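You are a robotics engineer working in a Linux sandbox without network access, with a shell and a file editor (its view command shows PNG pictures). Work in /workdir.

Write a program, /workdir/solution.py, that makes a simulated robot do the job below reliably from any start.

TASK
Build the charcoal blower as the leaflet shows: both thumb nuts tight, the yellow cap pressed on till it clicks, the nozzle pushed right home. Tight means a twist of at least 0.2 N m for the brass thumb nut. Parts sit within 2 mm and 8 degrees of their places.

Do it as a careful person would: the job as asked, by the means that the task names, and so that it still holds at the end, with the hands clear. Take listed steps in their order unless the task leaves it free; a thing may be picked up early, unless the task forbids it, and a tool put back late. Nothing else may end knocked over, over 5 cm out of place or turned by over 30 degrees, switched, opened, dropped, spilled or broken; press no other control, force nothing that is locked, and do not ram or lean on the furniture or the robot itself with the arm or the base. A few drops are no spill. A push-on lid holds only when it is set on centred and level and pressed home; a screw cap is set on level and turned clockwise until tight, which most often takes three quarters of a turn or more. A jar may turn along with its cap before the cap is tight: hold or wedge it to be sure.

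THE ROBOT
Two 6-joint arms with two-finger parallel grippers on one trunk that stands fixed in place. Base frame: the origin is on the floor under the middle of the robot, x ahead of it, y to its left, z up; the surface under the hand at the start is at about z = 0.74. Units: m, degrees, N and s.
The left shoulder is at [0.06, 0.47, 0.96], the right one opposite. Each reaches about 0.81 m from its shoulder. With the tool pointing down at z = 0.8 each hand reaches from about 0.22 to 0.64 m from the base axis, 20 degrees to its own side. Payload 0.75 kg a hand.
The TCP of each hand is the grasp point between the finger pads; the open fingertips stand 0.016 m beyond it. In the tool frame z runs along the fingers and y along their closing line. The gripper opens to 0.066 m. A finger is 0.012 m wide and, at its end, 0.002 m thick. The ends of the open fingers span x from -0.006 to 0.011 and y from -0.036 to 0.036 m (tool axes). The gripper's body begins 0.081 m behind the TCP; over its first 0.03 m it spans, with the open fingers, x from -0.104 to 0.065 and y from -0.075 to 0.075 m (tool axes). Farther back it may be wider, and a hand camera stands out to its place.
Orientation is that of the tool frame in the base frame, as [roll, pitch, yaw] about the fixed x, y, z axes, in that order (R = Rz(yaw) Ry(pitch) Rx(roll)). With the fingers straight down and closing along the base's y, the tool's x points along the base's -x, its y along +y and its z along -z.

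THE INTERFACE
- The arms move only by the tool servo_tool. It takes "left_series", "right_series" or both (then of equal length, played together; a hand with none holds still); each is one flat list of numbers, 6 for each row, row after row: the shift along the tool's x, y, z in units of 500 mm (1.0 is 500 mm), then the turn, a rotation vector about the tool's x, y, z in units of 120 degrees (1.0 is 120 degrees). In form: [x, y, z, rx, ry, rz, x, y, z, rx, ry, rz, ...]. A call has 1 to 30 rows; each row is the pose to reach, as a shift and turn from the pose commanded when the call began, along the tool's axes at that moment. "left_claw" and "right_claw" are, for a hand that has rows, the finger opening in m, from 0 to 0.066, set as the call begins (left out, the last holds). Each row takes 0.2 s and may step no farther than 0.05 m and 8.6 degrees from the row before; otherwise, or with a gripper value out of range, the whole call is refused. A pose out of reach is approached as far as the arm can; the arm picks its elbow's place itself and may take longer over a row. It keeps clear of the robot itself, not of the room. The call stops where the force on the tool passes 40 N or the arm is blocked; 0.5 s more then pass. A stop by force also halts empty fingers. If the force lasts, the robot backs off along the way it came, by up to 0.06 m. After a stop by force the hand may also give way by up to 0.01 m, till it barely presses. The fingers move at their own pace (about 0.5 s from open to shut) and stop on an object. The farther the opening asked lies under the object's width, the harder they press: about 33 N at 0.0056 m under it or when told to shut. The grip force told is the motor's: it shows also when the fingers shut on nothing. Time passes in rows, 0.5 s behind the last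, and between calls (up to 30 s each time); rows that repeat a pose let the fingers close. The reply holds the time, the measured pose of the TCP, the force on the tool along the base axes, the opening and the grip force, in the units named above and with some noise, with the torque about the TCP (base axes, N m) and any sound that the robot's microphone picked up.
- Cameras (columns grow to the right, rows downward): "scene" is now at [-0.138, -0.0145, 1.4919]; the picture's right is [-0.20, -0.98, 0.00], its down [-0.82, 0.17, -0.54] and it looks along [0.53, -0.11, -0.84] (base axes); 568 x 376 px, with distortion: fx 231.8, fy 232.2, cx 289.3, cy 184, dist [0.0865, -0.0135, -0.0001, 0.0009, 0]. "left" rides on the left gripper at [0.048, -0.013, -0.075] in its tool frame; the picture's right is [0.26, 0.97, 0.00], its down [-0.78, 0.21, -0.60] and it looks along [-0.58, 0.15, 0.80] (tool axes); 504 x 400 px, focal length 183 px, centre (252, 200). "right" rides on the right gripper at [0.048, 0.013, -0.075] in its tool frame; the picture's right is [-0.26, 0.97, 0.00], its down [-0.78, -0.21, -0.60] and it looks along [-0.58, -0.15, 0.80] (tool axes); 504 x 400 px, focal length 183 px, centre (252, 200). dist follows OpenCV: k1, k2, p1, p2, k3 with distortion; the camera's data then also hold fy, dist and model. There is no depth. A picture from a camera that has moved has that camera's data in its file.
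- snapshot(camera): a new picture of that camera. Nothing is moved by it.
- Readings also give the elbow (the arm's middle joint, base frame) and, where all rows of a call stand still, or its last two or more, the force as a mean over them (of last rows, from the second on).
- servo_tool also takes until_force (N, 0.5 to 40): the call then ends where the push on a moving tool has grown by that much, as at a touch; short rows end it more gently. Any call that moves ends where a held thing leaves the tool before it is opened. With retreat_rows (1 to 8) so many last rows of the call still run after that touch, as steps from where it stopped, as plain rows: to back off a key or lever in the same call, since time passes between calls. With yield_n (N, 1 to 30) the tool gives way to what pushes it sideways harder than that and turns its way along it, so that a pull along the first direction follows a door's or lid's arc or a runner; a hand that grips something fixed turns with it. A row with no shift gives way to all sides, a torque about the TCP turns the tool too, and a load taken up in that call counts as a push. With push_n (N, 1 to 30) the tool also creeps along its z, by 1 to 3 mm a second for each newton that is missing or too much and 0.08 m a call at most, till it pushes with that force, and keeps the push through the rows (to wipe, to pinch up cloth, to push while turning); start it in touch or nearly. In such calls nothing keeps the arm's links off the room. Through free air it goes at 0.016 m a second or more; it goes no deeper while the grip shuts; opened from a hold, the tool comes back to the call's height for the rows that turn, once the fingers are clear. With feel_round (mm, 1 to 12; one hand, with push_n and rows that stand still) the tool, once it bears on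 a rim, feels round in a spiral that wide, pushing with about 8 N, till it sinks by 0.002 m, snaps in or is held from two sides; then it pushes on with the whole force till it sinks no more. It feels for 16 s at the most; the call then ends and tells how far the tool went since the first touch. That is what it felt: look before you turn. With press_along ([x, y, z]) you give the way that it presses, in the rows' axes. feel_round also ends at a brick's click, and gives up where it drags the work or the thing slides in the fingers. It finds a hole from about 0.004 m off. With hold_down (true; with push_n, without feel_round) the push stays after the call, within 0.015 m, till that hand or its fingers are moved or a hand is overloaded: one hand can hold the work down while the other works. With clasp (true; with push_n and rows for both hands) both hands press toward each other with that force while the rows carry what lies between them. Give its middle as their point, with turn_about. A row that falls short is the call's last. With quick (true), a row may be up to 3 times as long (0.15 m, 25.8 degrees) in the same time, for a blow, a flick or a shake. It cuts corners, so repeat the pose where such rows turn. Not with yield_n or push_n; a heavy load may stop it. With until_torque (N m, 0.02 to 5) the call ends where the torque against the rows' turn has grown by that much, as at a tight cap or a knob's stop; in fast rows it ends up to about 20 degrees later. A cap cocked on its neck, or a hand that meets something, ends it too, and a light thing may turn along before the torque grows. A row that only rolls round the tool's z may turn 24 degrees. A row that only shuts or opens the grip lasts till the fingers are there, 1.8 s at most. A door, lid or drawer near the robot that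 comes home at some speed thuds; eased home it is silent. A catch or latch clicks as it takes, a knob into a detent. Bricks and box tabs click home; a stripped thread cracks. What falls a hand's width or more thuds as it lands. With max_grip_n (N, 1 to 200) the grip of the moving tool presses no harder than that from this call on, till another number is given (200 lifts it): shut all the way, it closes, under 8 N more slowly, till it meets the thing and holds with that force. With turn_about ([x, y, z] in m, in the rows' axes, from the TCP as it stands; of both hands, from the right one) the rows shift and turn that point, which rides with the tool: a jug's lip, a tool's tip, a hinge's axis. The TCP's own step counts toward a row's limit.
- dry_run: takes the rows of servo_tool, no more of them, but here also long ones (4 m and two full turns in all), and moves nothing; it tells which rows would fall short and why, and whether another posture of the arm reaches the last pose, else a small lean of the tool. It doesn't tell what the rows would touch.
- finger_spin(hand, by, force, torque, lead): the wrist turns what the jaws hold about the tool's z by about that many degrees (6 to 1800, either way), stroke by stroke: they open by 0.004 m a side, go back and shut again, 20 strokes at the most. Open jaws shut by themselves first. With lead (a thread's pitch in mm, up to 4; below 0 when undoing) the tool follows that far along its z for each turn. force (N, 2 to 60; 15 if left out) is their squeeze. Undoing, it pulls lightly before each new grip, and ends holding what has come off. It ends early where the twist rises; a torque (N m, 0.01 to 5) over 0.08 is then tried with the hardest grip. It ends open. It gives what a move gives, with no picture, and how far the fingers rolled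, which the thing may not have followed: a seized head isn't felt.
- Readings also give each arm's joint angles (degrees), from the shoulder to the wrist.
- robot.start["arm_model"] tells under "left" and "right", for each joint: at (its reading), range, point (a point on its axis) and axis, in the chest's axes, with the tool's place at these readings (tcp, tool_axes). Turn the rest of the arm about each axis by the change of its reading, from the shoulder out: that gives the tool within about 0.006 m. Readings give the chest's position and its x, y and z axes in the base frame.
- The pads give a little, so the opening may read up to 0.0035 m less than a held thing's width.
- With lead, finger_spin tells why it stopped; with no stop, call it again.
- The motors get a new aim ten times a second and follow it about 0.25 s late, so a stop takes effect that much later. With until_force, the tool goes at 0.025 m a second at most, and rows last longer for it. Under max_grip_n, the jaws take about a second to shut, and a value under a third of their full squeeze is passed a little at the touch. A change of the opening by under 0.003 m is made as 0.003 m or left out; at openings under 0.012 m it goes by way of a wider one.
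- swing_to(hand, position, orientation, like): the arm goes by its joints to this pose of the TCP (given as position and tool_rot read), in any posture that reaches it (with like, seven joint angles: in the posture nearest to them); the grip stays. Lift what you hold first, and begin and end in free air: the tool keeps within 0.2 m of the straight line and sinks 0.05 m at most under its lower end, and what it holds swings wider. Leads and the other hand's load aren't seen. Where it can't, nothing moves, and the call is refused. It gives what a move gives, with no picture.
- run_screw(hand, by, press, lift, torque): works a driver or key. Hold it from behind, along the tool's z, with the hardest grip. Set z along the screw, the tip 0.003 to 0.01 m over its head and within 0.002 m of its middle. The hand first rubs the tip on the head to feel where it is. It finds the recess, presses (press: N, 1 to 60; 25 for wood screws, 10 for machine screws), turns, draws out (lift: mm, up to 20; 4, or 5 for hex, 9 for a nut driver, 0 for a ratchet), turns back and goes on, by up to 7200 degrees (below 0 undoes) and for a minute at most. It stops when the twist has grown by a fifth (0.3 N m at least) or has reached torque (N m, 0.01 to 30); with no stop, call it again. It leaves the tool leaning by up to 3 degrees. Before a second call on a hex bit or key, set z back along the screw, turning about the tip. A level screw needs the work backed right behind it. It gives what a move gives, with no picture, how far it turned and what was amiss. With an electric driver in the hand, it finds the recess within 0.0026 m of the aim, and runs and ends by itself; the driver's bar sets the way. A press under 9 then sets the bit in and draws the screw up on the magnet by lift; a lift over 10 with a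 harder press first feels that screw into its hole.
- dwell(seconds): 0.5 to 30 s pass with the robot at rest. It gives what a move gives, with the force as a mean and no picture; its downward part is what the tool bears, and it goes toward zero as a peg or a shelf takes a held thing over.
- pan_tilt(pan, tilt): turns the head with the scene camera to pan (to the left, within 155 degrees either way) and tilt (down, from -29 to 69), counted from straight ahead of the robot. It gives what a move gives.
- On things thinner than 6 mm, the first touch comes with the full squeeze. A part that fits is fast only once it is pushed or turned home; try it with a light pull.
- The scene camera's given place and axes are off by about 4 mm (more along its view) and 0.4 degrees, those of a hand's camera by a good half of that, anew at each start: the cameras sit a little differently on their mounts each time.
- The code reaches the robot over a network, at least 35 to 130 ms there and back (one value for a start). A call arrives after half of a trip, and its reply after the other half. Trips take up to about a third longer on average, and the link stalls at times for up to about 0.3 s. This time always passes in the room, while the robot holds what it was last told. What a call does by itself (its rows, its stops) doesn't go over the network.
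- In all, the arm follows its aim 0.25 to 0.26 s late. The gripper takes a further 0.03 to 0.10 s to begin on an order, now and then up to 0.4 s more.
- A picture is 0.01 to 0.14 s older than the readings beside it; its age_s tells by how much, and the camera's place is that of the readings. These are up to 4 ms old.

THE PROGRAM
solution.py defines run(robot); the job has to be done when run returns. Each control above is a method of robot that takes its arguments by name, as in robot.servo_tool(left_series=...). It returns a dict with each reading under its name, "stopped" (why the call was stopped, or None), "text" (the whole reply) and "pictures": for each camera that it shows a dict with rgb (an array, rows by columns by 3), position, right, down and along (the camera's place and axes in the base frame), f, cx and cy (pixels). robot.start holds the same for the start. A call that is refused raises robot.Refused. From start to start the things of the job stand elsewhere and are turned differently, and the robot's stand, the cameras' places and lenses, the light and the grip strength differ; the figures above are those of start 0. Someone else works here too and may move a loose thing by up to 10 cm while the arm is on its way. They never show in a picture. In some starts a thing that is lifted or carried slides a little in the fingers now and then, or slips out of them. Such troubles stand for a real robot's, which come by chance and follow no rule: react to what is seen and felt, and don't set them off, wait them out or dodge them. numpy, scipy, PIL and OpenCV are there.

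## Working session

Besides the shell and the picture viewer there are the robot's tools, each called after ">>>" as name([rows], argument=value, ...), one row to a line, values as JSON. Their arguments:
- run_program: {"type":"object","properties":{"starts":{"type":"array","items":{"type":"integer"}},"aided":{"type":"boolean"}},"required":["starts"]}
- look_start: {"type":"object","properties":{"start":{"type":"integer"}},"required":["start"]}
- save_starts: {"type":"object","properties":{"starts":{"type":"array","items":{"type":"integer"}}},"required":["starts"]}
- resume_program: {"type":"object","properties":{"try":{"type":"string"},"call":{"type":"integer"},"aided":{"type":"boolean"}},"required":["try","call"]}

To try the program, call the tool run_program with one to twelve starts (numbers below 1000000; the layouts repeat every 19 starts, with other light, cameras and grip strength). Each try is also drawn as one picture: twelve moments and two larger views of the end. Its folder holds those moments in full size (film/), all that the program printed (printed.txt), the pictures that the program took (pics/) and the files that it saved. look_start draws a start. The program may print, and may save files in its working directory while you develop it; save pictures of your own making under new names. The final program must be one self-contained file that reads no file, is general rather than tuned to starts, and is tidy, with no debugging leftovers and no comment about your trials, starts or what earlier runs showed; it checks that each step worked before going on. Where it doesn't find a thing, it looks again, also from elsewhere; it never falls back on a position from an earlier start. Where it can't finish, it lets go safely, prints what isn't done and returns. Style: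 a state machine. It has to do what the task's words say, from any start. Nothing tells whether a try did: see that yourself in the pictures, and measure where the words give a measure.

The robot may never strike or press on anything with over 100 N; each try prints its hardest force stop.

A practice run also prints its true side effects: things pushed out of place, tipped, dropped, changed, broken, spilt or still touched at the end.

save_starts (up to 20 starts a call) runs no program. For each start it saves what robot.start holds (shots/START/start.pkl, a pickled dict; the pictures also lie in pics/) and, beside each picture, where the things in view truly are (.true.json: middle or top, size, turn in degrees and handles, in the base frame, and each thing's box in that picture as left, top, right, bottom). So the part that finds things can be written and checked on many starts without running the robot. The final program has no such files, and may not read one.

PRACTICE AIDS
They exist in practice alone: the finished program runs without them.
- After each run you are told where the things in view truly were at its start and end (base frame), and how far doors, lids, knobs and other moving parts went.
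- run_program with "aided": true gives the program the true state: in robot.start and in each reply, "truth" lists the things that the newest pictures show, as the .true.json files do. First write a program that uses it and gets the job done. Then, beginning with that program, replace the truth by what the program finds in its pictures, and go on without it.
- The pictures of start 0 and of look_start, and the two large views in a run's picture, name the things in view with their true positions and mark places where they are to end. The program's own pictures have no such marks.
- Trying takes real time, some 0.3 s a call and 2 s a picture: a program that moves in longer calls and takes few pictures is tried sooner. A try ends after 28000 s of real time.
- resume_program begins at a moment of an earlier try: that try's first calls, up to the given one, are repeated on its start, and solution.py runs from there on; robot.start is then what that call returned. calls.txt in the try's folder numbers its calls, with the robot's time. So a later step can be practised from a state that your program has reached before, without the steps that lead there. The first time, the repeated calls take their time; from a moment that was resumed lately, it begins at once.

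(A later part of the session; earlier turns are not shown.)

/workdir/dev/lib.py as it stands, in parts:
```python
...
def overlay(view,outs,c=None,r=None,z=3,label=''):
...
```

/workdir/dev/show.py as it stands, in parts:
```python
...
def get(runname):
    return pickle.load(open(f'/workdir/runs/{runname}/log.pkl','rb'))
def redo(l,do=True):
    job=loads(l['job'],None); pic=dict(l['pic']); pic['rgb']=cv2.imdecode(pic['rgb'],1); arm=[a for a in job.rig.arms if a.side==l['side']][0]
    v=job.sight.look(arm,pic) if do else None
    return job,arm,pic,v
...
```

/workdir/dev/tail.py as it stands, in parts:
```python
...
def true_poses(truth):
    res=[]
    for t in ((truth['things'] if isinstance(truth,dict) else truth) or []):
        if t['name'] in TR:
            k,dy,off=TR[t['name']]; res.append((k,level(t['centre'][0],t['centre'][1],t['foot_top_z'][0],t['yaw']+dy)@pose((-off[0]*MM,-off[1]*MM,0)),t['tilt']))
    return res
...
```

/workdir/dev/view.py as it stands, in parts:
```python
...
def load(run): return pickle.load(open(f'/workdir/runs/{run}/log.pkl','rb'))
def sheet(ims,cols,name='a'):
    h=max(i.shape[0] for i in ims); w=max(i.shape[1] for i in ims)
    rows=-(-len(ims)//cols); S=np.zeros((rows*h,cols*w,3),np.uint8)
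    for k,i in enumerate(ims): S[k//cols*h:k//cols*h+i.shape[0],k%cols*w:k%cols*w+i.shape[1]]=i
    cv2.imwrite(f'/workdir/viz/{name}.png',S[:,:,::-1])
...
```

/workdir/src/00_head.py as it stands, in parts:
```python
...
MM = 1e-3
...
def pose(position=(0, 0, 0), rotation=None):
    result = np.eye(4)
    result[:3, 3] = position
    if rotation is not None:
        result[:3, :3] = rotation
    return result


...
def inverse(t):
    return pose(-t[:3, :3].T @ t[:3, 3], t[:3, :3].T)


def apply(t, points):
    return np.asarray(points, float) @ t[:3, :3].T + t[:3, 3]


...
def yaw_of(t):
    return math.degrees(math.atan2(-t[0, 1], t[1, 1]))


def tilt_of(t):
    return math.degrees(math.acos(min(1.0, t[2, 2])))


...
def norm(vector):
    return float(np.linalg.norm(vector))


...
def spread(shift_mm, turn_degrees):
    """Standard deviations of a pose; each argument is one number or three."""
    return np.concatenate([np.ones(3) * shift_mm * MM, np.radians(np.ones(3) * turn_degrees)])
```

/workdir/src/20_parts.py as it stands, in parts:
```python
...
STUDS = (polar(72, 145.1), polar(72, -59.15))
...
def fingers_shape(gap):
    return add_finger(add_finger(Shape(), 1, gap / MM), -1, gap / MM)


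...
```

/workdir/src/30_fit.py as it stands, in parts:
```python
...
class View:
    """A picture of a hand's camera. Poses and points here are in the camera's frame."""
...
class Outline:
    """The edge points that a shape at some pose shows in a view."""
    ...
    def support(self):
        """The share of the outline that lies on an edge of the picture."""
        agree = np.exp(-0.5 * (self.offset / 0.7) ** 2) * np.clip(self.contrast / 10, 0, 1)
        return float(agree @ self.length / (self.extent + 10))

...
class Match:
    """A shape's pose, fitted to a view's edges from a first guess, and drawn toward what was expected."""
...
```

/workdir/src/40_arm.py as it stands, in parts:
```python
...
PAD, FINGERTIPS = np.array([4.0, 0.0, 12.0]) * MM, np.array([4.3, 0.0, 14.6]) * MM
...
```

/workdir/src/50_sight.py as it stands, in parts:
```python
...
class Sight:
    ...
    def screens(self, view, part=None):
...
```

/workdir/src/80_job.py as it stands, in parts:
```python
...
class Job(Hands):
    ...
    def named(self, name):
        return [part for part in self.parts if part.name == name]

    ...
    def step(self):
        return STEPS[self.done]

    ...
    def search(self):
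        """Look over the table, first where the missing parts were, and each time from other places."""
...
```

```bash
cd /workdir; cat dev/mk.py; cat dev/tail.py; cat /tmp/drop.py; cat dev/part.sh dev/b.sh; ls runs | tail -30
```

```text
"""mk.py [final] | [RUN CALL] [-x experiment.py]"""
import sys,glob,pickle,zlib,base64
open("/workdir/solution.py","w").write("def run(robot): print(\"build failed\")\n")
a=sys.argv[1:]; src=''.join(open(f).read()+('\n' if i else '\n') for i,f in enumerate(sorted(glob.glob('/workdir/src/*.py')))).rstrip()+'\n'
if a!=['final']:
    x=''
    if '-x' in a: i=a.index('-x'); x=open(a[i+1]).read(); a=a[:i]
    r=None
    if a:
        C=pickle.load(open(f'/workdir/runs/{a[0]}/log.pkl','rb'))['checks']; n,st,d=[c for c in C if c[0]==int(a[1])][-1]; print(n,st); r=base64.b64encode(zlib.compress(pickle.dumps((n,d))))
    src+=open('/workdir/dev/tail.py').read()+f'\nRESUME={r!r}\n'+x
compile(src,'s','exec'); open('/workdir/solution.py','w').write(src)

# ======== DEV TAIL
import pickle,io,base64,zlib,time,traceback,json
np.set_printoptions(linewidth=200,suppress=True,precision=2)
TR={'blue blower case':('case',90,(6,-25)),'blower side plate':('plate',90,(-6,-7.5)),'fan wheel':('fan',0,(0,0)),'red crank gear':('red gear',0,(0,0)),'cream double gear':('cream gear',0,(0,0)),'blower crank':('crank',0,(24.5,0)),'blower nozzle':('nozzle',0,(44,0)),'brass thumb nut':('nut',0,(0,0)),'yellow crank cap':('cap',0,(0,0)),'bronze bush':('bush',0,(0,0))}
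class Dev: n=0; truth=None; out=None; looks=[]; job=None; checks=[]; clock=0; calls=[]
def say(*a):
    print(f'[{Dev.n}]',*a,file=Dev.out); Dev.out.flush()
class Spy:
    def __init__(s,r): s.r=r; s.start=r.start; s.Refused=r.Refused
    def __getattr__(s,k):
        def f(**kw):
            rep=getattr(s.r,k)(**kw); Dev.n+=1
            if 'clock' in rep: Dev.clock=rep['clock']
            if k=='snapshot': Dev.truth=rep.get('truth')
            else: Dev.calls.append((Dev.n,k,{a:b for a,b in kw.items() if 'series' not in a},{a:b for a,b in rep.items() if a not in('pictures','truth')}))
            extra=[l for l in rep['text'].split('\n') if not l.startswith(('left','right','clock','chest','head','truth'))] if k!='snapshot' else []
            if rep.get('stopped') or k not in('servo_tool','snapshot','swing_to') or 'feel_round' in kw or any(w in rep['text'] for w in('sound','heard','click','thud')): say(k,' '.join(extra)[:400])
            return rep
        return f
def dumps(job):
    b=io.BytesIO(); P=pickle.Pickler(b); shapes={id(p.shape):p.name for p in job.parts}; surf={id(p.surface):p.name for p in job.parts}
    def pid(o):
        if isinstance(o,type) and globals().get(o.__name__) is o and o.__module__==Job.__module__: return ('c',o.__name__)
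        if o is job.rig.robot: return ('r',)
        if id(o) in shapes: return ('s',shapes[id(o)])
        if id(o) in surf: return ('u',surf[id(o)])
        if isinstance(o,Match): return ('m',)
        if o is ANY_WAY: return ('a',)
        if isinstance(o,Kind): return ('k',o.name)
    P.persistent_id=pid; P.dump(job); return b.getvalue()
FRESHPARTS={}
def loads(data,robot):
    U=pickle.Unpickler(io.BytesIO(data)); K={e[0]:e[1] for e in KIT}
    U.persistent_load=lambda p: globals()[p[1]] if p[0]=='c' else robot if p[0]=='r' else K[p[1]]() if p[0]=='s' else K[p[1]]().surface() if p[0]=='u' else ANY_WAY if p[0]=='a' else [k for k in KIT if k.name==p[1]][0] if p[0]=='k' else None
    job=U.load(); job.idle_twist=getattr(job,'idle_twist',0.1)
    if not hasattr(job.sight,'width'): job.sight.width=None
    for p,k in zip(job.parts,KIT):
        fresh=FRESHPARTS.setdefault(k.name,None) or Part(k); FRESHPARTS[k.name]=fresh; p.middle,p.radius=fresh.middle,fresh.radius; p.bar=min(p.bar,k.bar)
        if not hasattr(p,'kind'): p.kind,p.astray,p.hint,p.bar=k,p.bar<0.65,None,k.bar
    return job
def true_poses(truth):
    res=[]
    for t in ((truth['things'] if isinstance(truth,dict) else truth) or []):
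        if t['name'] in TR:
            k,dy,off=TR[t['name']]; res.append((k,level(t['centre'][0],t['centre'][1],t['foot_top_z'][0],t['yaw']+dy)@pose((-off[0]*MM,-off[1]*MM,0)),t['tilt']))
    return res
def errs(job,parts,truth):
    TP=true_poses(truth); o=[]
    for p in parts:
        c=[(T,tl) for k,T,tl in TP if k==p.name]
        if not c: o.append(p.name[:5]); continue
        T,tl=min(c,key=lambda e:norm(e[0][:3,3]-p.world[:3,3])); d=(p.world[:3,3]-T[:3,3])*1000
        o.append(f"{p.name[:5]}:{d[0]:.0f},{d[1]:.0f},{d[2]:.0f}"+(f",{wrap(yaw_of(p.world)-yaw_of(T),p.period):.0f}d" if p.period else '')+(f",t{tl}" if tl else ''))
    return ' '.join(o)
def install():
    _look=Sight.look
    def look(self,arm,picture,*a,**k):
        job=Dev.job; was={p:p.known for p in self.parts}; blob=dumps(job)
        v=_look(self,arm,picture,*a,**k)
        Dev.looks.append(dict(n=Dev.n,side=arm.side,state=job.state,job=blob,truth=Dev.truth,pic={k:(cv2.imencode('.png',np.asarray(x))[1] if k=='rgb' else x) for k,x in picture.items()}))
        say(' look',len(Dev.looks)-1,arm.side[0],*[('+' if p.known else '-')+p.name for p in was if was[p]!=p.known],'|',errs(job,[p for p in was if p.match and (norm(p.centre-arm.pose[:3,3])<0.13 or not was[p])],Dev.truth))
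        return v
    Sight.look=look
    _settle=Arm.settle
    def settle(self,target,point=np.zeros(3),*a,**k):
        n=Dev.n; r=_settle(self,target,point,*a,**k); d=(apply(self.pose,point)-apply(target,point))*1000
        if not r: say('  settle failed',Dev.n-n,d,np.degrees(twist_between(self.pose,target)[3:]),self.q.round())
        return r
    Arm.settle=settle
    _take=Hands.take
    def take(self,g,*a,**k):
        say('take',g.part.name,g.arm.side,'lean',g.lean,'askew',round(g.askew(g.part.world)),'rough'*g.rough,g.part.world[:2,3]); r=_take(self,g,*a,**k); say('  gap',round(g.arm.gap*1000,1),'of',round(g.width*1000,1)); return r
    Hands.take=take
    _off=Job.advance
    def advance(self):
        st=self.state; g=self.grip; d=self.done; _off(self)
        if st in('line_up','enter','slide_on','check','screw','tighten','press','push_home') and g:
            b=self.named(STEPS[d].base)[0]; o=((inverse(b.world)@g.part.world)[:3,3]-self.seat[:3,3])*1000
            say('  off',o.round(1),'yaw',round(wrap(yaw_of(g.part.world)-yaw_of(b.world@self.seat),g.part.period or 1e-6),1),'tilt',round(tilt_of(g.part.world),1))
    Job.advance=advance
def run(robot):
    Dev.out=open('out.txt','w'); Dev.looks=[]; Dev.checks=[]; Dev.calls=[]; Dev.n=0; spy=Spy(robot); Dev.truth=robot.start.get('truth'); t0=time.time(); install()
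    globals()['print']=lambda *a,**k: __import__('builtins').print(*a,**k) if 'file' in k else say('>>',*a,*([traceback.format_exc()[-700:]] if __import__('sys').exc_info()[0] not in(None,Setback) else []))
    if RESUME: Dev.n,data=pickle.loads(zlib.decompress(base64.b64decode(RESUME))); job=loads(data,spy)
    else: job=Job(spy)
    Dev.job=job
    try:
        if 'experiment' in globals(): experiment(job)
        while job.state:
            Dev.checks.append((Dev.n,job.state,dumps(job))); say('==',job.state,f't={Dev.clock:.0f}')
            job.advance()
    except Exception: say(traceback.format_exc()[-1200:])
    Dev.checks.append((Dev.n,'end',dumps(job)))
    say('done real',round(time.time()-t0),'sim',round(Dev.clock),'looks',len(Dev.looks))
    pickle.dump(dict(looks=Dev.looks,checks=Dev.checks,calls=Dev.calls),open('log.pkl','wb'))
def experiment(job):
    rng=np.random.default_rng(int(abs(job.rig.arms[0].q.sum()*1e4))%100000); _play=Arm.play; _lift=Hands.lift; Dev.armed=False
    def lift(self,g):
        _lift(self,g); Dev.armed=rng.random()<0.33
    Hands.lift=lift
    def play(self,commands,claw=None,**o):
        if Dev.armed and self.held and len(commands)>4:
            Dev.armed=False; k=int(rng.integers(1,min(len(commands)-2,16))); g=self.held
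            _play(self,commands[:k]); say('DROP',g.part.name,'height',round((g.part.world[2,3]-TABLE)*1000)); self.held=None
            try: _play(self,commands[k:k+4],claw=self.gap+0.008)
            except Setback: pass
            self.held=g; _play(self,[self.command]*3,claw=0.0); return _play(self,commands[k+4:] or commands[-1:])
        return _play(self,commands,claw,**o)
    Arm.play=play
#!/bin/bash
# part.sh RUN from to [names regex] : the log between two call numbers, with only some parts' errors
awk -v a=$2 -v b=$3 '{n=substr($1,2)+0} n>=a&&n<=b' /workdir/runs/$1*/out.txt | python3 -c "
import sys,re
k=sys.argv[1]
for l in sys.stdin:
    l=l.rstrip().replace('red g:','red:')
    if ' look ' in l:
        h,t=l.split('|'); l=h+' '.join(w for w in t.split() if re.match(k,w))
    print(l[:150])" "${4:-.}"
python3 /workdir/dev/brief.py "$@" | sed 's/ sf//g; s/ <line_up@[0-9]*>/ ^/g; s/ {[a-z_]*: [a-z ]* has slipped in fingers.}//g; s/<recover@/<r@/g; s/<search@/<s@/g' | grep -v '^ *$' | grep -v "done real"
044_start144
044_start145
044_start146
044_start147
044_start148
045_start149
045_start150
045_start151
045_start152
045_start153
045_start154
045_start155
045_start156
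045_start157
045_start158
045_start159
045_start160
046_start151
047_start161
047_start162
047_start163
047_start164
047_start165
047_start166
047_start167
047_start168
047_start169
047_start170
047_start171
047_start172
```

```bash
cd /workdir; bash dev/part.sh 047_start171 440 560 . | cut -c1-220 | head -150
```

```text
[442]  look 104 l case:-1,1,0,1d plate:-1,1,1,1d fan:-1,1,-1,1d nut:-1,1,0
[449]  look 105 l case:-2,1,0,0d plate:-1,1,1,0d fan:-1,1,-1,0d nut:-2,0,1
[456]  look 106 l case:-2,-1,0,1d plate:-1,-0,1,1d fan:-1,-0,-1,-0d nut:-2,-1,-0
[463]  look 107 l plate:-1,-0,1,0d fan:-1,-0,-1,0d nut:-1,-1,1
[466] servo_tool stopped in row 7 (left hand): the torque grew by the amount asked; the commanded pose is now the measured one
[466]   off [-0.3 -0.1  0.4] yaw 0.0 tilt 0.1
[466] == tighten t=735
[470]  look 108 l plate:-1,0,1,1d fan:-1,0,-1,-0d nut:-2,0,0
[497]  look 109 l case:-3,1,0,1d plate:-2,1,1,1d fan:-1,1,-1,-0d nut:-2,0,-0
[507]   settle failed 10 [-1.89  0.64 -0.52] [ 0.3   0.01 -0.  ] [ -65.   30.  100.   -2.   50. -121.]
[508] >> Setback in tighten: the fingers missed the nut.
[508]   off [-0.3 -0.1 -0.2] yaw -0.0 tilt 0.1
[508] == recover t=779
[511]  look 110 l 
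[511] == take_stock t=782
[511] == check t=782
[513]  look 111 l 
[515]  look 112 l 
[517]  look 113 l 
[517] >> Setback in check: the nut isn't in its place.
[517]   off [-0.3 -0.1 -0.2] yaw -0.0 tilt 0.1
[517] == recover t=797
[520]  look 114 l +nut nut:-1,-2,-0
[520] == take_stock t=803
[520] == fetch t=803
[520] take nut left lean 0 askew 6  [0.26 0.11]
[522]  look 115 l nut:-1,-0,-1
[531]  look 116 l nut:-1,-0,-0
[534]   gap 23.8 of 25.4
[535] == line_up t=831
[536] servo_tool stopped in row 4 (left hand): the held thing left the tool; the commanded pose is now the measured one
[536] >> Setback in line_up: the nut has slipped in the fingers.
[536]   off [14.6 30.5 40.9] yaw 0.0 tilt 0.4
[536] == recover t=833
[539]  look 117 l +nut nut:1,-1,1
[539] == take_stock t=836
[539] == fetch t=836
[539] take nut left lean 0 askew -30  [0.27 0.12]
[541]  look 118 l nut:1,-1,1
[547]  look 119 l nut:1,-1,0
[550]   gap 24.1 of 25.4
[551] == line_up t=863
[552] servo_tool stopped in row 4 (left hand): the held thing left the tool; the commanded pose is now the measured one
[552] >> Setback in line_up: the nut has slipped in the fingers.
[552]   off [13.  32.2 41.1] yaw 0.0 tilt 3.4
[552] == recover t=865
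[555]  look 120 l +nut nut:0,-3,2
[555] == take_stock t=868
[555] == fetch t=868
[555] take nut left lean 0 askew 32  [0.26 0.12]
[557]  look 121 l nut:-0,-2,1
```

```bash
cd /workdir; python3 - <<'E'
import pickle,numpy as np
np.set_printoptions(linewidth=200,suppress=True,precision=3)
L=pickle.load(open('runs/047_start171/log.pkl','rb'))
for n,k,a,r in L['calls']:
    if 456<=n<=512:
        print(n,k[:5],a if k!='swing_to' else '',np.array(r['left_position'])*1000,np.array(r['left_joint angles'])[[0,1,3,4,5,6]] if 'left_joint angles' in r else '',r['left_finger_gap'],r['left_ft_force'],r['left_moment'][2],r.get('stopped'))
E
```

```text
457 servo {} [238.4  67.9 800.8] [ 65.4  30.6  97.9   2.   51.1 123.9] 0.0395 [1.9, -5.1, -1.7] 0.05 None
458 servo {'left_claw': 0.0} [239.7  68.2 801.5] [ 65.2  30.6  97.9   1.9  51.2 123.9] 0.0238 [0.9, -0.7, -2.4] -0.01 None
459 servo {'until_torque': 0.15} [235.8  69.9 801.3] [  65.5   30.5   98.1    2.1   51.7 -125.6] 0.0235 [-2.6, 0.5, 0.2] 0.11 None
460 servo {'left_claw': 0.0394} [237.5  70.1 801.5] [  65.4   30.5   98.1    2.    51.6 -126.3] 0.0395 [-1.2, 1.3, -0.9] 0.1 None
461 swing  [237.8  70.  801.5] [  65.4   30.5   98.1    1.9   51.6 -126.3] 0.0395 [0.3, -0.3, -1.2] 0.02 None
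462 servo {} [237.6  70.  801.6] [ 65.4  30.5  98.    2.   51.7 124.2] 0.0395 [-0.1, 0.3, -0.5] -0.05 None
464 servo {} [238.3  71.9 800.6] [ 65.2  30.2  98.8   2.   50.8 123.6] 0.0395 [1.6, -5.6, -1.8] 0.05 None
465 servo {'left_claw': 0.0} [239.4  72.  800.8] [ 65.   30.2  98.8   2.   50.7 123.5] 0.0238 [0.6, -2.8, -0.2] 0.07 None
466 servo {'until_torque': 0.15} [242.1  71.8 801.3] [64.8 30.2 98.7  1.9 50.5 61.8] 0.0235 [0.9, -0.5, 1.2] -0.1 stopped in row 7 (left hand): the torque grew by the amount asked; the commanded pose is now the measured one
467 servo {'left_claw': 0.0394} [242.3  71.6 801.3] [64.8 30.2 98.7  1.8 50.4 62.3] 0.0395 [1.1, -0.4, -0.5] -0.03 None
468 swing  [242.3  71.6 801.3] [64.8 30.2 98.8  1.8 50.4 62.3] 0.0395 [0.0, -0.3, -1.1] 0.04 None
469 servo {} [242.4  72.9 801.3] [ 64.8  30.2  98.7   1.6  50.6 124.5] 0.0395 [-0.3, 2.4, 0.9] -0.03 None
471 servo {} [239.8  74.4 800.6] [ 65.   29.9  99.5   1.6  50.1 125. ] 0.0395 [4.0, -4.8, -1.7] 0.0 None
472 servo {} [238.4  75.7 800.8] [ 65.1  29.8  99.5   1.6  50.7 124.8] 0.0398 [-0.7, 3.4, 3.7] 0.07 None
473 servo {'left_claw': 0.0} [239.5  74.9 800.7] [ 65.   29.9  99.4   1.5  50.5 124.7] 0.0235 [1.6, 1.1, 5.3] 0.11 None
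474 servo {} [239.8  75.  800.7] [ 64.9  29.9  99.4   1.7  50.5 120.9] 0.0235 [1.3, 1.7, 1.9] 0.23 None
475 servo {} [239.9  75.  800.9] [ 64.8  29.9  99.4   1.8  50.5 117. ] 0.0238 [1.8, 0.4, 3.3] 0.28 None
476 servo {} [240.1  74.7 800.8] [ 64.8  30.   99.3   1.8  50.6 113.2] 0.0238 [0.6, 1.0, 5.6] 0.24 None
477 servo {} [240.3  74.5 800.6] [ 64.9  30.   99.3   1.8  50.5 108.9] 0.0241 [2.1, 0.6, 4.8] 0.22 None
478 servo {} [240.7  74.5 800.6] [ 64.9  30.1  99.1   1.6  50.8 105.1] 0.0241 [1.8, 0.1, 6.9] 0.11 None
479 servo {} [241.3  74.7 800.7] [ 64.8  30.1  99.1   1.6  50.8 100.6] 0.0238 [2.0, 0.4, 4.0] 0.14 None
480 servo {} [241.7  74.7 800.7] [64.7 30.1 99.1  1.7 50.7 96.7] 0.0235 [3.1, -1.1, 1.9] 0.07 None
481 servo {} [241.4  74.2 800.7] [64.7 30.1 99.1  1.9 50.6 92.7] 0.0235 [2.2, -0.3, 2.3] 0.13 None
482 servo {} [241.4  73.9 800.6] [64.8 30.1 99.1  1.7 50.5 88.7] 0.0235 [3.6, -1.2, 5.1] 0.2 None
483 servo {} [241.4  73.7 800.6] [64.8 30.1 99.   1.7 50.5 85.3] 0.0235 [1.9, -1.8, 1.6] 0.23 None
484 servo {} [241.4  73.3 800.6] [64.8 30.1 99.   1.7 50.5 81.3] 0.0235 [2.1, -3.2, 1.5] 0.23 None
485 servo {} [241.3  73.  800.6] [64.8 30.1 99.   1.8 50.5 77.3] 0.0235 [2.8, -3.7, 0.6] 0.27 None
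486 servo {} [241.1  72.9 800.6] [64.9 30.1 99.   1.8 50.5 73.2] 0.0235 [1.7, -2.0, 0.8] 0.25 None
487 servo {} [240.3  72.5 800.4] [64.9 30.1 99.   1.8 50.5 69.1] 0.0238 [1.6, -1.5, 1.0] 0.25 None
488 servo {} [239.6  72.4 800.6] [65.  30.1 99.   1.9 50.5 64.9] 0.0241 [1.6, -2.0, 2.8] 0.2 None
489 servo {} [238.7  72.4 800.6] [65.1 30.1 99.   2.  50.6 60.6] 0.0241 [0.7, -1.6, 0.3] 0.17 None
490 servo {} [238.4  72.3 800.7] [65.2 30.1 99.   1.8 50.7 56.9] 0.0238 [0.5, -2.7, 3.7] 0.17 None
491 servo {} [237.7  72.6 800.7] [65.3 30.1 99.   1.7 50.8 53.1] 0.0235 [1.3, -2.2, 3.9] 0.12 None
492 servo {} [237.7  72.6 800.7] [65.2 30.  99.2  1.9 50.5 48.8] 0.0235 [2.5, -2.3, 7.9] 0.22 None
493 servo {} [237.   72.7 800.5] [65.3 30.  99.2  1.9 50.6 45.2] 0.0235 [0.1, -0.8, 2.4] 0.28 None
494 servo {'left_claw': 0.0394} [235.7  75.6 799.2] [65.4 30.2 99.2  1.8 51.3 44.5] 0.0395 [-0.5, 1.8, 0.9] 0.06 None
495 swing  [235.2  76.5 799.2] [65.4 30.2 99.2  1.8 51.7 44.5] 0.0395 [-0.7, 3.0, 0.6] 0.04 None
496 servo {} [223.8  69.3 799.2] [ 66.9  30.2  99.2   2.5  51.1 122.9] 0.0395 [-2.3, -6.1, -3.6] -0.64 None
498 servo {} [224.1  69.8 799.1] [ 66.8  30.   99.7   2.5  50.3 120.7] 0.0392 [-3.3, -8.8, -3.1] -0.2 None
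499 servo {} [225.2  70.9 799. ] [ 66.7  29.8  99.9   2.4  50.1 120.6] 0.0389 [-4.1, -8.2, -4.3] -0.35 None
500 servo {} [228.   73.4 799.1] [ 66.2  29.8 100.1   2.4  50.2 120.6] 0.0389 [-4.2, -10.4, -3.6] -0.52 None
501 servo {} [228.5  73.7 799.1] [ 66.2  29.8 100.    2.2  50.3 121. ] 0.0389 [-8.4, -0.5, 1.0] -0.51 None
502 servo {} [229.3  73.8 798.9] [ 66.1  29.8 100.    2.   50.4 121.3] 0.0386 [-9.8, -0.9, 1.4] -0.55 None
503 servo {} [235.8  77.4 799.1] [ 65.3  29.8 100.    1.5  50.5 121.2] 0.0386 [-4.5, -2.7, -9.5] -0.4 None
504 servo {} [236.6  77.3 799.1] [ 65.2  29.8 100.    1.6  50.4 121.2] 0.0381 [-7.0, -0.1, 4.4] -0.56 None
505 servo {} [236.5  77.2 799.2] [ 65.   29.8 100.    2.2  50.4 121.1] 0.0384 [-6.4, 0.7, 0.3] -0.5 None
506 servo {} [236.8  77.  799.2] [ 65.   29.8 100.    2.2  50.4 121.1] 0.0378 [-7.8, -0.5, 0.8] -0.55 None
507 servo {} [236.8  77.  799.2] [ 65.   29.8 100.    2.2  50.4 121.1] 0.0378 [-8.7, 2.5, -1.0] -0.44 None
508 servo {'left_claw': 0.0} [244.4  77.6 799. ] [ 64.2  29.9  99.8   1.7  49.8 121.1] 0.0182 [-4.8, 0.8, -0.2] -0.27 None
509 servo {'left_claw': 0.0302} [241.9  78.7 799. ] [ 64.4  29.9  99.9   1.9  50.4 121.1] 0.0283 [-6.5, 0.2, 1.5] -0.32 None
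510 servo {} [241.3  92.2 816.1] [ 63.8  28.3  98.7   1.3  57.4 121.2] 0.0308 [3.4, -8.3, -26.0] -0.29 None
512 servo {} [240.8  98.4 833.8] [ 63.6  28.2  95.3   1.2  65.6 121.3] 0.0308 [3.7, -11.0, -29.1] -0.26 None
```

```bash
cd /workdir/dev; cat show.py; python3 show.py 047_start171 108 109 110 111 f=all d=0 2>&1 | tail -5
```

```text
"""show.py RUN look... : re-run looks offline and draw the outlines"""
from lib import *
import glob
import builtins
_t=open('/workdir/dev/tail.py').read(); _run=run; exec(_t); 
def get(runname):
    return pickle.load(open(f'/workdir/runs/{runname}/log.pkl','rb'))
def redo(l,do=True):
    job=loads(l['job'],None); pic=dict(l['pic']); pic['rgb']=cv2.imdecode(pic['rgb'],1); arm=[a for a in job.rig.arms if a.side==l['side']][0]
    v=job.sight.look(arm,pic) if do else None
    return job,arm,pic,v
def draw(job,arm,v,focus=None,r=70,z=3,label='',dots=True):
    outs=[]
    for p in job.parts:
        if p.known and dots:
            pl=inverse(arm.camera.world)@p.world
            if pl[2,3]>0.02: outs.append(Outline(v,p.shape,pl,job.sight.screens(v,p)).search(1.5))
    c=np.array([252,200.]) if focus is None else v.project(apply(inverse(arm.camera.world),focus))
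    return overlay(v,outs,c,r,z,label)
if __name__=='__main__':
    a=sys.argv[1:]; opt=dict(x.split('=') for x in a if '=' in x); a=[x for x in a if '=' not in x]; L=get(a[0])['looks']; ims=[]
    for i in a[1:]:
        job,arm,pic,v=redo(L[int(i)]); f=opt.get('f'); r=float(opt.get('r',90))
        print(i,*[f'{p.name}:s{p.match.support:.2f},c{p.match.colour:.2f},h{p.match.share:.2f},u{p.match.surprise:.1f}' for p in job.parts if p.match and norm(p.centre-arm.pose[:3,3])<0.13])
        if f=='all': ims.append(draw(job,arm,v,None,252,1,i,opt.get('d','1')=='1')[52:452]); continue
        focus=min(job.named(f.replace('_',' ')),key=lambda p:norm(p.centre-arm.pose[:3,3])).centre if f else apply(arm.pose,(0.004,0,0.02))
        ims.append(draw(job,arm,v,focus,r,float(opt.get('w',420))/2/r,i,opt.get('d','1')=='1'))
    sheet(ims,min(len(ims),int(opt.get('c',3))))
108 plate:s0.79,c0.95,h0.54,u3.1 fan:s0.54,c0.97,h0.89,u0.9 nut:s0.84,c0.95,h1.00,u0.8
109 case:s0.84,c0.07,h0.30,u2.1 plate:s0.89,c0.95,h0.53,u2.6 fan:s0.57,c0.98,h0.78,u2.1 nut:s0.84,c0.95,h0.99,u0.7
110
111
```

View /workdir/viz/a.png

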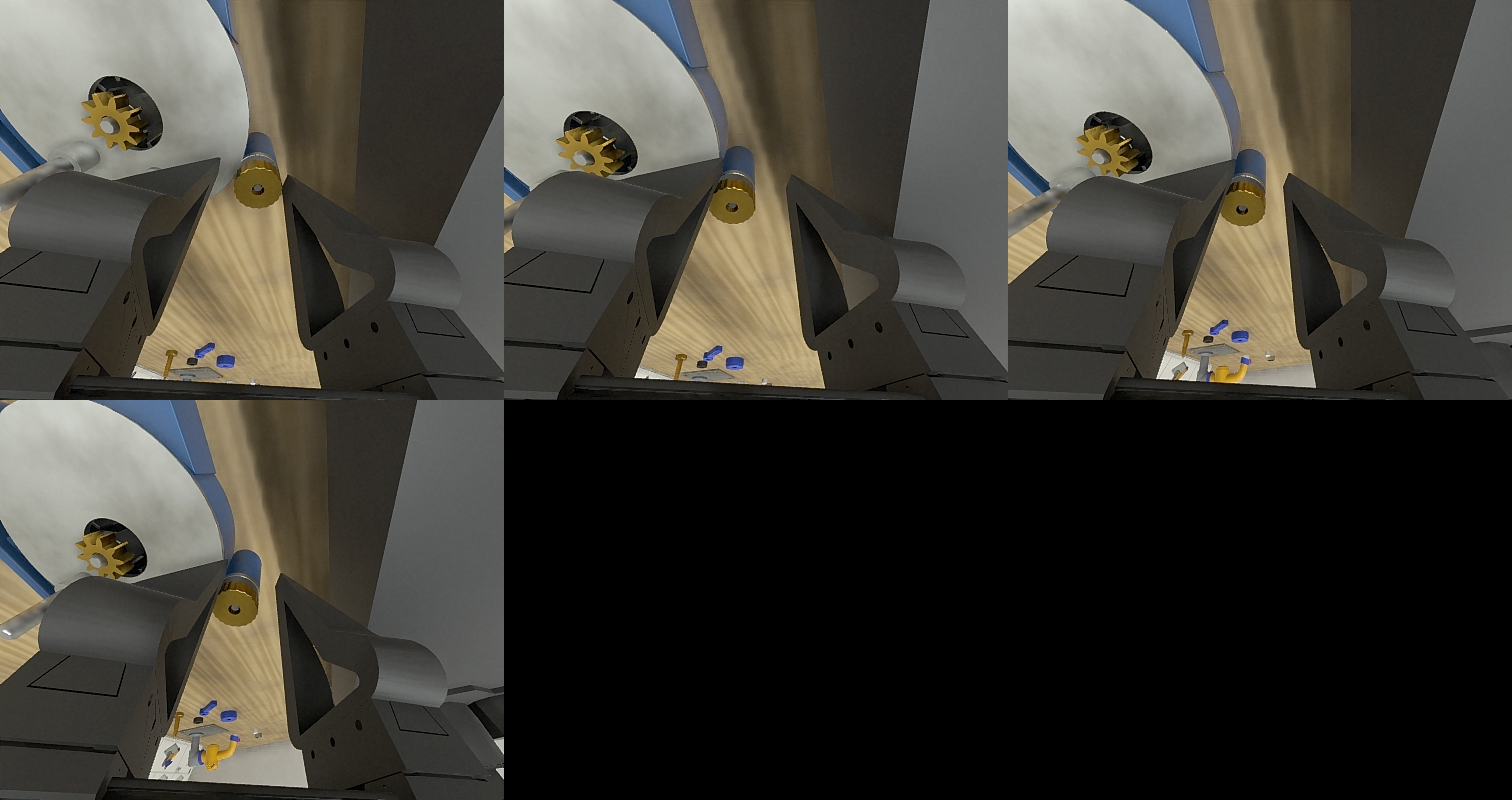

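```bash
cd /workdir/dev; cat t_tips.py; python3 - <<'E'
from show import *
L=get('047_start171')['looks']
for i in range(104,112):
    l=L[i]; job,arm,pic,v=redo(l)
    T={k:(t,tl) for k,t,tl in true_poses(l['truth']) if k in('case','plate')}
    case=job.case; pl=job.named('plate')[0]
    tips=apply(inverse(case.world)@arm.pose,[(x*MM,s*arm.gap/2,14.6*MM) for s in(1,-1) for x in (-0.3,9)])*1000
    st=np.array(STUDS[0])
    print(i,'case',(T['case'][0][:3,3]*1000).round(1),round(yaw_of(T['case'][0]),1),T['case'][1],'bel',round(yaw_of(case.world),1),'tips r,z',[(round(norm(t[:2]),1),round(norm(t[:2]-st),1),round(t[2],1)) for t in tips],'tilt',round(180-tilt_of(inverse(case.world)@arm.pose),1))
E
```

```text
from show import *
for r in sys.argv[1:]:
  A=[]
  for d in sorted(glob.glob(f'/workdir/runs/{r}*')):
    L=get(d.split('/')[-1]); 
    for i,l in enumerate(L['looks']):
        if l['state'] not in('screw','tighten'): continue
        job=loads(l['job'],None); arm=job.grip.arm; tips=[apply(inverse(job.case.world)@arm.pose,(x*MM,y*arm.gap/2,14.6*MM))[2]*1000-43.3 for x in(0,9) for y in(-1,1)]
        c=[c for c in L['calls'] if c[0]==l['n']-1][0][3]
        A.append((round(min(tips),1),l['state'][0],d[-3:],i,c[arm.side+'_moment'][2],round(apply(inverse(job.grip.part.world)@arm.pose,FINGERTIPS)[2]*1000,1)))
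  A.sort(); print(r,len(A),np.percentile([a[0] for a in A],[1,5,25,50]),A[:6]); print('   over nut foot',np.percentile([a[5] for a in A],[0,1,5,50,95,100]),'twist',sorted(a[4] for a in A)[:4])
104 case [296.9   9.2 740. ] -2.0 0 bel -1.2 tips r,z [(93.3, 21.4, np.float64(51.8)), (93.3, 23.6, np.float64(51.7)), (53.9, 18.1, np.float64(51.3)), (53.9, 20.7, np.float64(51.3))] tilt 0.8
105 case [296.3  12.3 740. ] -3.0 0 bel -2.7 tips r,z [(92.2, 20.4, np.float64(51.8)), (92.0, 22.7, np.float64(51.8)), (52.9, 19.2, np.float64(51.5)), (52.5, 21.6, np.float64(51.5))] tilt 0.5
106 case [294.6  18.5 740. ] -6.0 0 bel -5.0 tips r,z [(89.6, 18.5, np.float64(52.3)), (89.3, 22.3, np.float64(52.2)), (50.3, 21.7, np.float64(52.2)), (49.9, 25.0, np.float64(52.2))] tilt 0.1
107 case [294.1  21.5 740. ] -7.0 0 bel -6.4 tips r,z [(91.5, 19.9, np.float64(50.7)), (90.8, 22.3, np.float64(50.7)), (52.5, 19.7, np.float64(50.5)), (51.3, 22.2, np.float64(50.5))] tilt 0.3
108 case [293.1  22.5 740. ] -7.0 0 bel -6.9 tips r,z [(87.2, 15.3, np.float64(50.1)), (86.1, 17.1, np.float64(50.2)), (48.8, 24.3, np.float64(50.4)), (46.7, 25.5, np.float64(50.4))] tilt 0.4
109 case [293.5  23.6 740. ] -8.0 0 bel -7.2 tips r,z [(99.6, 31.0, np.float64(48.2)), (100.2, 35.8, np.float64(48.2)), (60.1, 16.9, np.float64(47.7)), (61.1, 24.6, np.float64(47.7))] tilt 0.7
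110 case [306.5  52.6 735. ] -8.0 6 bel -7.2 tips r,z [(98.3, 28.8, np.float64(65.8)), (96.0, 24.3, np.float64(65.4)), (69.5, 19.3, np.float64(63.8)), (66.2, 11.5, np.float64(63.4))] tilt 4.6
111 case [306.2  66.4 730. ] -5.0 13 bel -7.2 tips r,z [(104.4, 36.0, np.float64(84.6)), (101.7, 30.8, np.float64(83.7)), (76.5, 24.0, np.float64(80.6)), (72.7, 14.9, np.float64(79.7))] tilt 9.1
```

```bash
cd /workdir/dev; python3 - <<'E'
from show import *
L=get('047_start171')['looks']
ims=[]
for i in (107,108,109):
    l=L[i]; job,arm,pic,v=redo(l)
    pl=inverse(arm.camera.local); sh=fingers_shape(arm.gap)
    o=Outline(v,sh,pl,[]).search(2.5)
    doubt=np.diag(spread(2,0.3)**2)
    m=Match(v,sh,[],pl,pl,doubt,(4,3,2,1.5))
    print(i,round(o.support(),2),round(m.support,2),(m.step[:3]*1000).round(2),np.degrees(m.step[3:]).round(2), 'tip shift',((apply(m.place,FINGERTIPS)-apply(pl,FINGERTIPS))@pl[:3,:3]*1000).round(2))
    print('  mount',(arm.camera.local[:3,3]*1000).round(1))
    outs=[o]+[Outline(v,p.shape,inverse(arm.camera.world)@p.world,job.sight.screens(v,p)).search(1.5) for p in job.parts if p.match]
    ims.append(overlay(v,outs,np.array([240,180.]),60,4,i))
sheet(ims,3)
E
```

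```text
107 0.38 0.71 [ 0.36  0.27 -0.65] [ 0.14 -0.01 -0.03] tip shift [ 0.36  0.23 -0.65]
  mount [ 51.7 -11.9 -74.8]Traceback (most recent call last):
  File "<stdin>", line 13, in <module>
  File "/workdir/dev/lib.py", line 15, in overlay
    im=np.ascontiguousarray(crop(view.rgb,c,r,z,label))
                            ~~~~^^^^^^^^^^^^^^^^^^^^^^
  File "/workdir/dev/view.py", line 12, in crop
    cv2.putText(o,label,(3,14),0,0.5,(255,255,255),1)
    ~~~~~~~~~~~^^^^^^^^^^^^^^^^^^^^^^^^^^^^^^^^^^^^^^
cv2.error: OpenCV(4.12.0) :-1: error: (-5:Bad argument) in function 'putText'
> Overload resolution failed:
>  - Can't convert object to 'str' for 'text'
>  - Can't convert object to 'str' for 'text'
```

View /workdir/viz/a.png

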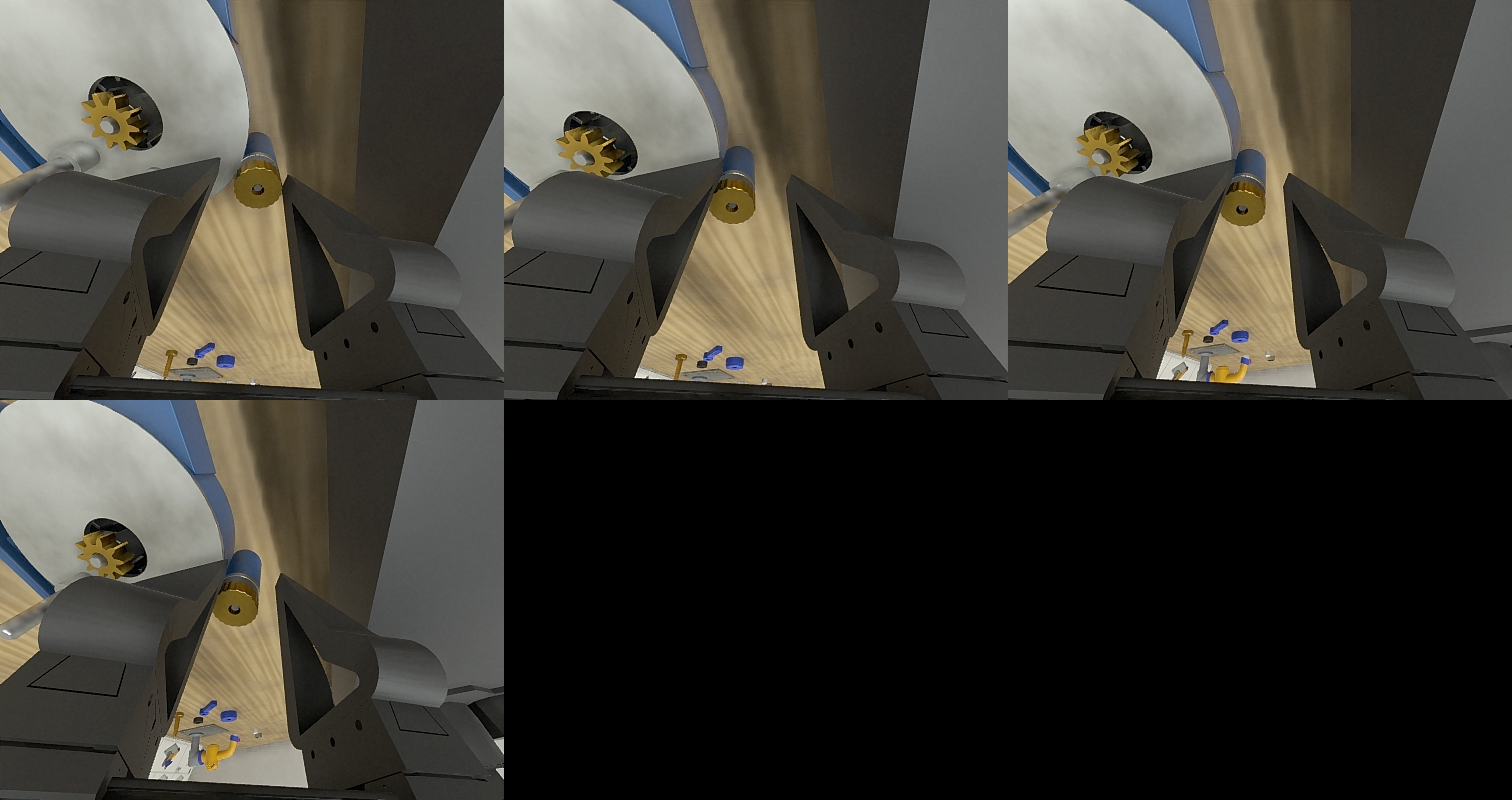

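```bash
cd /workdir/dev; python3 - <<'E'
from show import *
L=get('047_start171')['looks']
ims=[]
for i in (107,108,109):
    l=L[i]; job,arm,pic,v=redo(l)
    pl=inverse(arm.camera.local); sh=fingers_shape(arm.gap)
    o=Outline(v,sh,pl,[]).search(2.5)
    doubt=np.diag(spread(2,0.3)**2)
    m=Match(v,sh,[],pl,pl,doubt,(4,3,2,1.5))
    print(i,round(o.support(),2),round(m.support,2),(m.step[:3]*1000).round(2),np.degrees(m.step[3:]).round(2), 'tip shift',((apply(m.place,FINGERTIPS)-apply(pl,FINGERTIPS))@pl[:3,:3]*1000).round(2))
    print('  mount',(arm.camera.local[:3,3]*1000).round(1))
    outs=[o]+[Outline(v,p.shape,inverse(arm.camera.world)@p.world,job.sight.screens(v,p)).search(1.5) for p in job.parts if p.match]
    ims.append(overlay(v,outs,np.array([240,180.]),60,4,str(i)))
sheet(ims,3)
E
```

```text
107 0.38 0.71 [ 0.36  0.27 -0.65] [ 0.14 -0.01 -0.03] tip shift [ 0.36  0.23 -0.65]
  mount [ 51.7 -11.9 -74.8]
108 0.38 0.72 [ 0.41  0.29 -0.54] [ 0.16 -0.1   0.07] tip shift [ 0.38  0.26 -0.53]
  mount [ 51.7 -11.9 -74.8]
109 0.39 0.65 [ 0.32  0.1  -3.51] [ 0.08 -0.03 -0.14] tip shift [ 0.32  0.07 -3.51]
  mount [ 51.8 -11.9 -74.8]
```

View /workdir/viz/a.png

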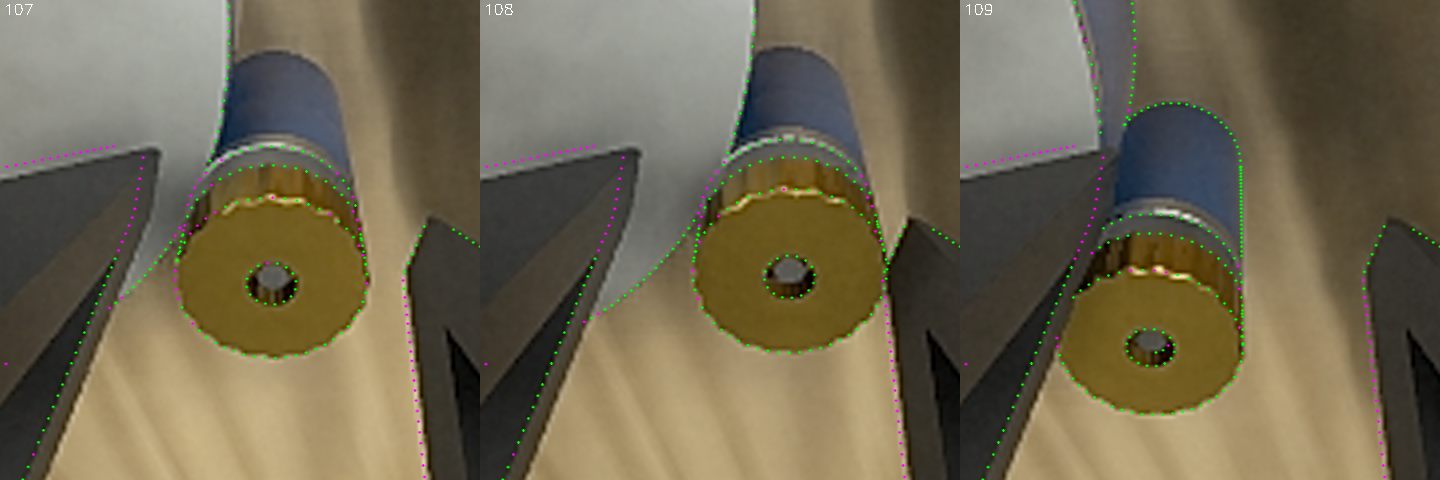

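```bash
cd /workdir/dev; cat > t_mount.py <<'E'
from show import *
from multiprocessing import Pool
def one(d):
    L=get(d)['looks']; out=[]
    for side in('left','right'):
        ls=[l for l in L if l['side']==side and l['state']=='screw'][1:2]
        for l in ls:
            job,arm,pic,_=redo(l,False); v=View(pic)
            pl=inverse(arm.camera.local); sh=fingers_shape(arm.gap); doubt=np.diag(spread(2.5,0.25)**2)
            s0=Outline(v,sh,pl,[]).search(1.5).support()
            ms=[Match(v,sh,[],pl@pose(np.array((x,y,z))*MM),pl,doubt,(3,2,1.5)) for x in(-3,0,3) for y in(-2,0,2) for z in(-4,0,4)]
            m=max(ms,key=lambda m:m.support)
            out.append(f"{side[0]} {s0:.2f}>{m.support:.2f} {((apply(m.place,FINGERTIPS)-apply(pl,FINGERTIPS))@pl[:3,:3]*1000).round(1)} m{(arm.camera.local[:3,3]*1000).round(1)}")
    return d[-3:]+' '+' | '.join(out)
ds=[d.split('/')[-1] for r in sys.argv[1:] for d in sorted(glob.glob(f'/workdir/runs/{r}*'))]
for s in Pool(4).imap(one,ds): print(s)
E
nproc; time python3 t_mount.py 044 045 047
```

```text
2
137 l 0.85>0.90 [ 0.2 -0.1 -0.8] m[ 50.  -12.9 -72.2] | r 0.75>0.82 [-0.1  0.  -0.4] m[ 48.7  12.8 -76.1]
138 l 0.80>0.93 [-0.2 -0.1 -0.3] m[ 45.3 -11.7 -69.5] | r 0.69>0.74 [ 0.1  0.  -1.1] m[ 50.1  10.9 -78. ]
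139 l 0.84>0.88 [-0.1 -0.  -0.2] m[ 47.7 -11.1 -73.6] | r 0.81>0.87 [-0.2 -0.   0.2] m[ 46.4  13.4 -78. ]
140 l 0.85>0.91 [-0.2  0.   0. ] m[ 47.2 -13.1 -73. ] | r 0.66>0.71 [-0.   0.  -0.7] m[ 47.6  13.5 -70. ]
141 l 0.82>0.88 [ 0.1 -0.1 -0.6] m[ 46.8 -12.3 -75.2] | r 0.81>0.87 [-0.2  0.  -0. ] m[ 48.4  13.2 -73.3]
142 l 0.85>0.95 [-0.3  0.   0.2] m[ 49.1 -11.  -72. ] | r 0.84>0.86 [-0.   0.1 -0.5] m[ 49.1  12.5 -76. ]
143 l 0.86>0.89 [ 0.  -0.1 -0.4] m[ 48.5 -12.4 -78.5] | r 0.74>0.75 [ 0.   0.  -0.6] m[ 49.   13.4 -81. ]
144 l 0.77>0.87 [-0.2 -0.  -0.2] m[ 47.1  -9.9 -72.3] | r 0.59>0.63 [ 0.1  0.  -0.7] m[ 47.9  11.9 -76.1]
145 l 0.82>0.90 [-0.2  0.  -0. ] m[ 49.5 -13.6 -74.9] | r 0.71>0.78 [-0.2 -0.  -0.2] m[ 51.1  13.1 -79.6]
146 l 0.87>0.90 [-0.  -0.1 -0.4] m[ 49.8 -13.  -79.2]
147 l 0.84>0.88 [ 0.1 -0.  -0.5] m[ 49.6 -11.9 -73.1] | r 0.66>0.71 [-0.1  0.  -0.4] m[ 48.8  10.8 -77.4]
148 l 0.86>0.93 [-0.3  0.1  0.4] m[ 48.  -11.9 -75.3] | r 0.75>0.84 [-0.3 -0.1 -0. ] m[ 48.2  13.2 -75.7]
149 l 0.89>0.94 [ 0.1 -0.  -0.6] m[ 48.9 -13.3 -76.1] | r 0.79>0.81 [ 0.   0.  -0.5] m[ 49.3  11.8 -79.5]
150 l 0.88>0.90 [-0.  -0.1 -0.3] m[ 46.6 -11.6 -77.5] | r 0.77>0.79 [ 0.1 -0.  -0.7] m[ 47.9  10.6 -73.2]
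151 
152 l 0.86>0.91 [-0.1 -0.1 -0.1] m[ 48.7 -12.9 -74.1] | r 0.78>0.83 [-0.1 -0.  -0.3] m[ 47.1  12.5 -75.9]
153 l 0.86>0.91 [-0.1 -0.  -0.1] m[ 47.8 -12.7 -74.5] | r 0.78>0.85 [-0.2  0.  -0.3] m[ 48.9  11.5 -73.5]
154 l 0.86>0.89 [ 0.  -0.1 -0.7] m[ 49.3 -11.2 -78.9] | r 0.79>0.82 [ 0.1  0.1 -0.9] m[ 46.5  11.6 -73.7]
155 l 0.86>0.93 [-0.2 -0.  -0. ] m[ 47.  -10.3 -73.1] | r 0.71>0.77 [-0.2 -0.  -0.2] m[ 50.6  12.8 -75.4]
156 l 0.86>0.88 [-0.1  0.  -0.1] m[ 45.2  -9.7 -72.9] | r 0.70>0.78 [-0.1  0.  -0.5] m[ 46.1  12.5 -70.7]
157 l 0.88>0.94 [ 0.1 -0.1 -0.7] m[ 49.2 -14.  -80. ] | r 0.75>0.81 [-0.1 -0.1 -0.5] m[ 47.9  11.2 -76.3]
158 l 0.82>0.87 [ 0.  -0.1 -0.3] m[ 46.6 -11.5 -75.6] | r 0.68>0.72 [ 0.1  0.1 -0.8] m[ 45.1  12.  -71.9]
159 l 0.86>0.89 [ 0.2 -0.  -0.6] m[ 47.6 -12.2 -74.6] | r 0.78>0.83 [ 0.1  0.  -0.8] m[ 47.9  14.1 -73.1]
160 l 0.89>0.93 [ 0.  -0.  -0.4] m[ 48.3 -14.4 -74.1] | r 0.79>0.83 [-0.1  0.  -0.4] m[ 48.3  12.5 -75.8]
161 l 0.88>0.94 [-0.2  0.1 -0.1] m[ 48.6 -12.7 -75.9] | r 0.84>0.85 [ 0.   0.  -0.4] m[ 48.9  11.5 -78. ]
162 l 0.83>0.91 [-0.2 -0.  -0.2] m[ 46.7 -14.6 -72.4] | r 0.69>0.84 [-0.4 -0.1  0.3] m[ 46.8  13.9 -74.8]
163 l 0.84>0.86 [ 0.1  0.  -0.5] m[ 48.3 -10.7 -77.2] | r 0.77>0.84 [-0.3 -0.   0.2] m[ 49.8  13.3 -79.5]
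164 l 0.84>0.87 [-0.1 -0.  -0.2] m[ 49.3 -13.4 -75.8] | r 0.76>0.84 [-0.2 -0.1  0. ] m[ 50.2  14.1 -79. ]
165 l 0.79>0.93 [-0.3 -0.  -0.1] m[ 49.8 -10.8 -74.2] | r 0.80>0.86 [-0.2 -0.  -0.1] m[ 47.1  12.2 -75.3]
166 l 0.84>0.95 [ 0.2 -0.2 -1.1] m[ 47.9 -12.7 -72.7] | r 0.64>0.70 [ 0.2  0.  -1.2] m[ 47.1  12.8 -72.7]
167 l 0.86>0.91 [-0.  -0.  -0.2] m[ 43.9 -13.5 -73.5] | r 0.76>0.89 [-0.3  0.  -0.1] m[ 47.4  11.2 -78.4]
168 l 0.86>0.94 [-0.2  0.  -0.2] m[ 48.6 -14.3 -72.3] | r 0.77>0.82 [ 0.1  0.1 -1. ] m[ 50.1  13.8 -76.8]
169 l 0.85>0.92 [-0.  -0.1 -0.5] m[ 51.5 -13.5 -74.7] | r 0.66>0.73 [ 0.   0.1 -0.9] m[ 44.6  11.2 -67.6]
170 l 0.86>0.93 [-0.3  0.   0.2] m[ 50.5 -11.5 -78.5] | r 0.62>0.68 [-0.   0.1 -0.9] m[ 50.1  12.9 -74.3]
171 l 0.41>0.94 [-2.5  2.   5.2] m[ 51.6 -12.  -74.8]
172 l 0.81>0.91 [-0.2  0.   0.1] m[ 46.  -13.4 -77. ] | r 0.59>0.67 [-0. -0. -1.] m[ 49.9  13.8 -77.9]
real	0m9.147s
user	0m14.923s
sys	0m2.263s
```

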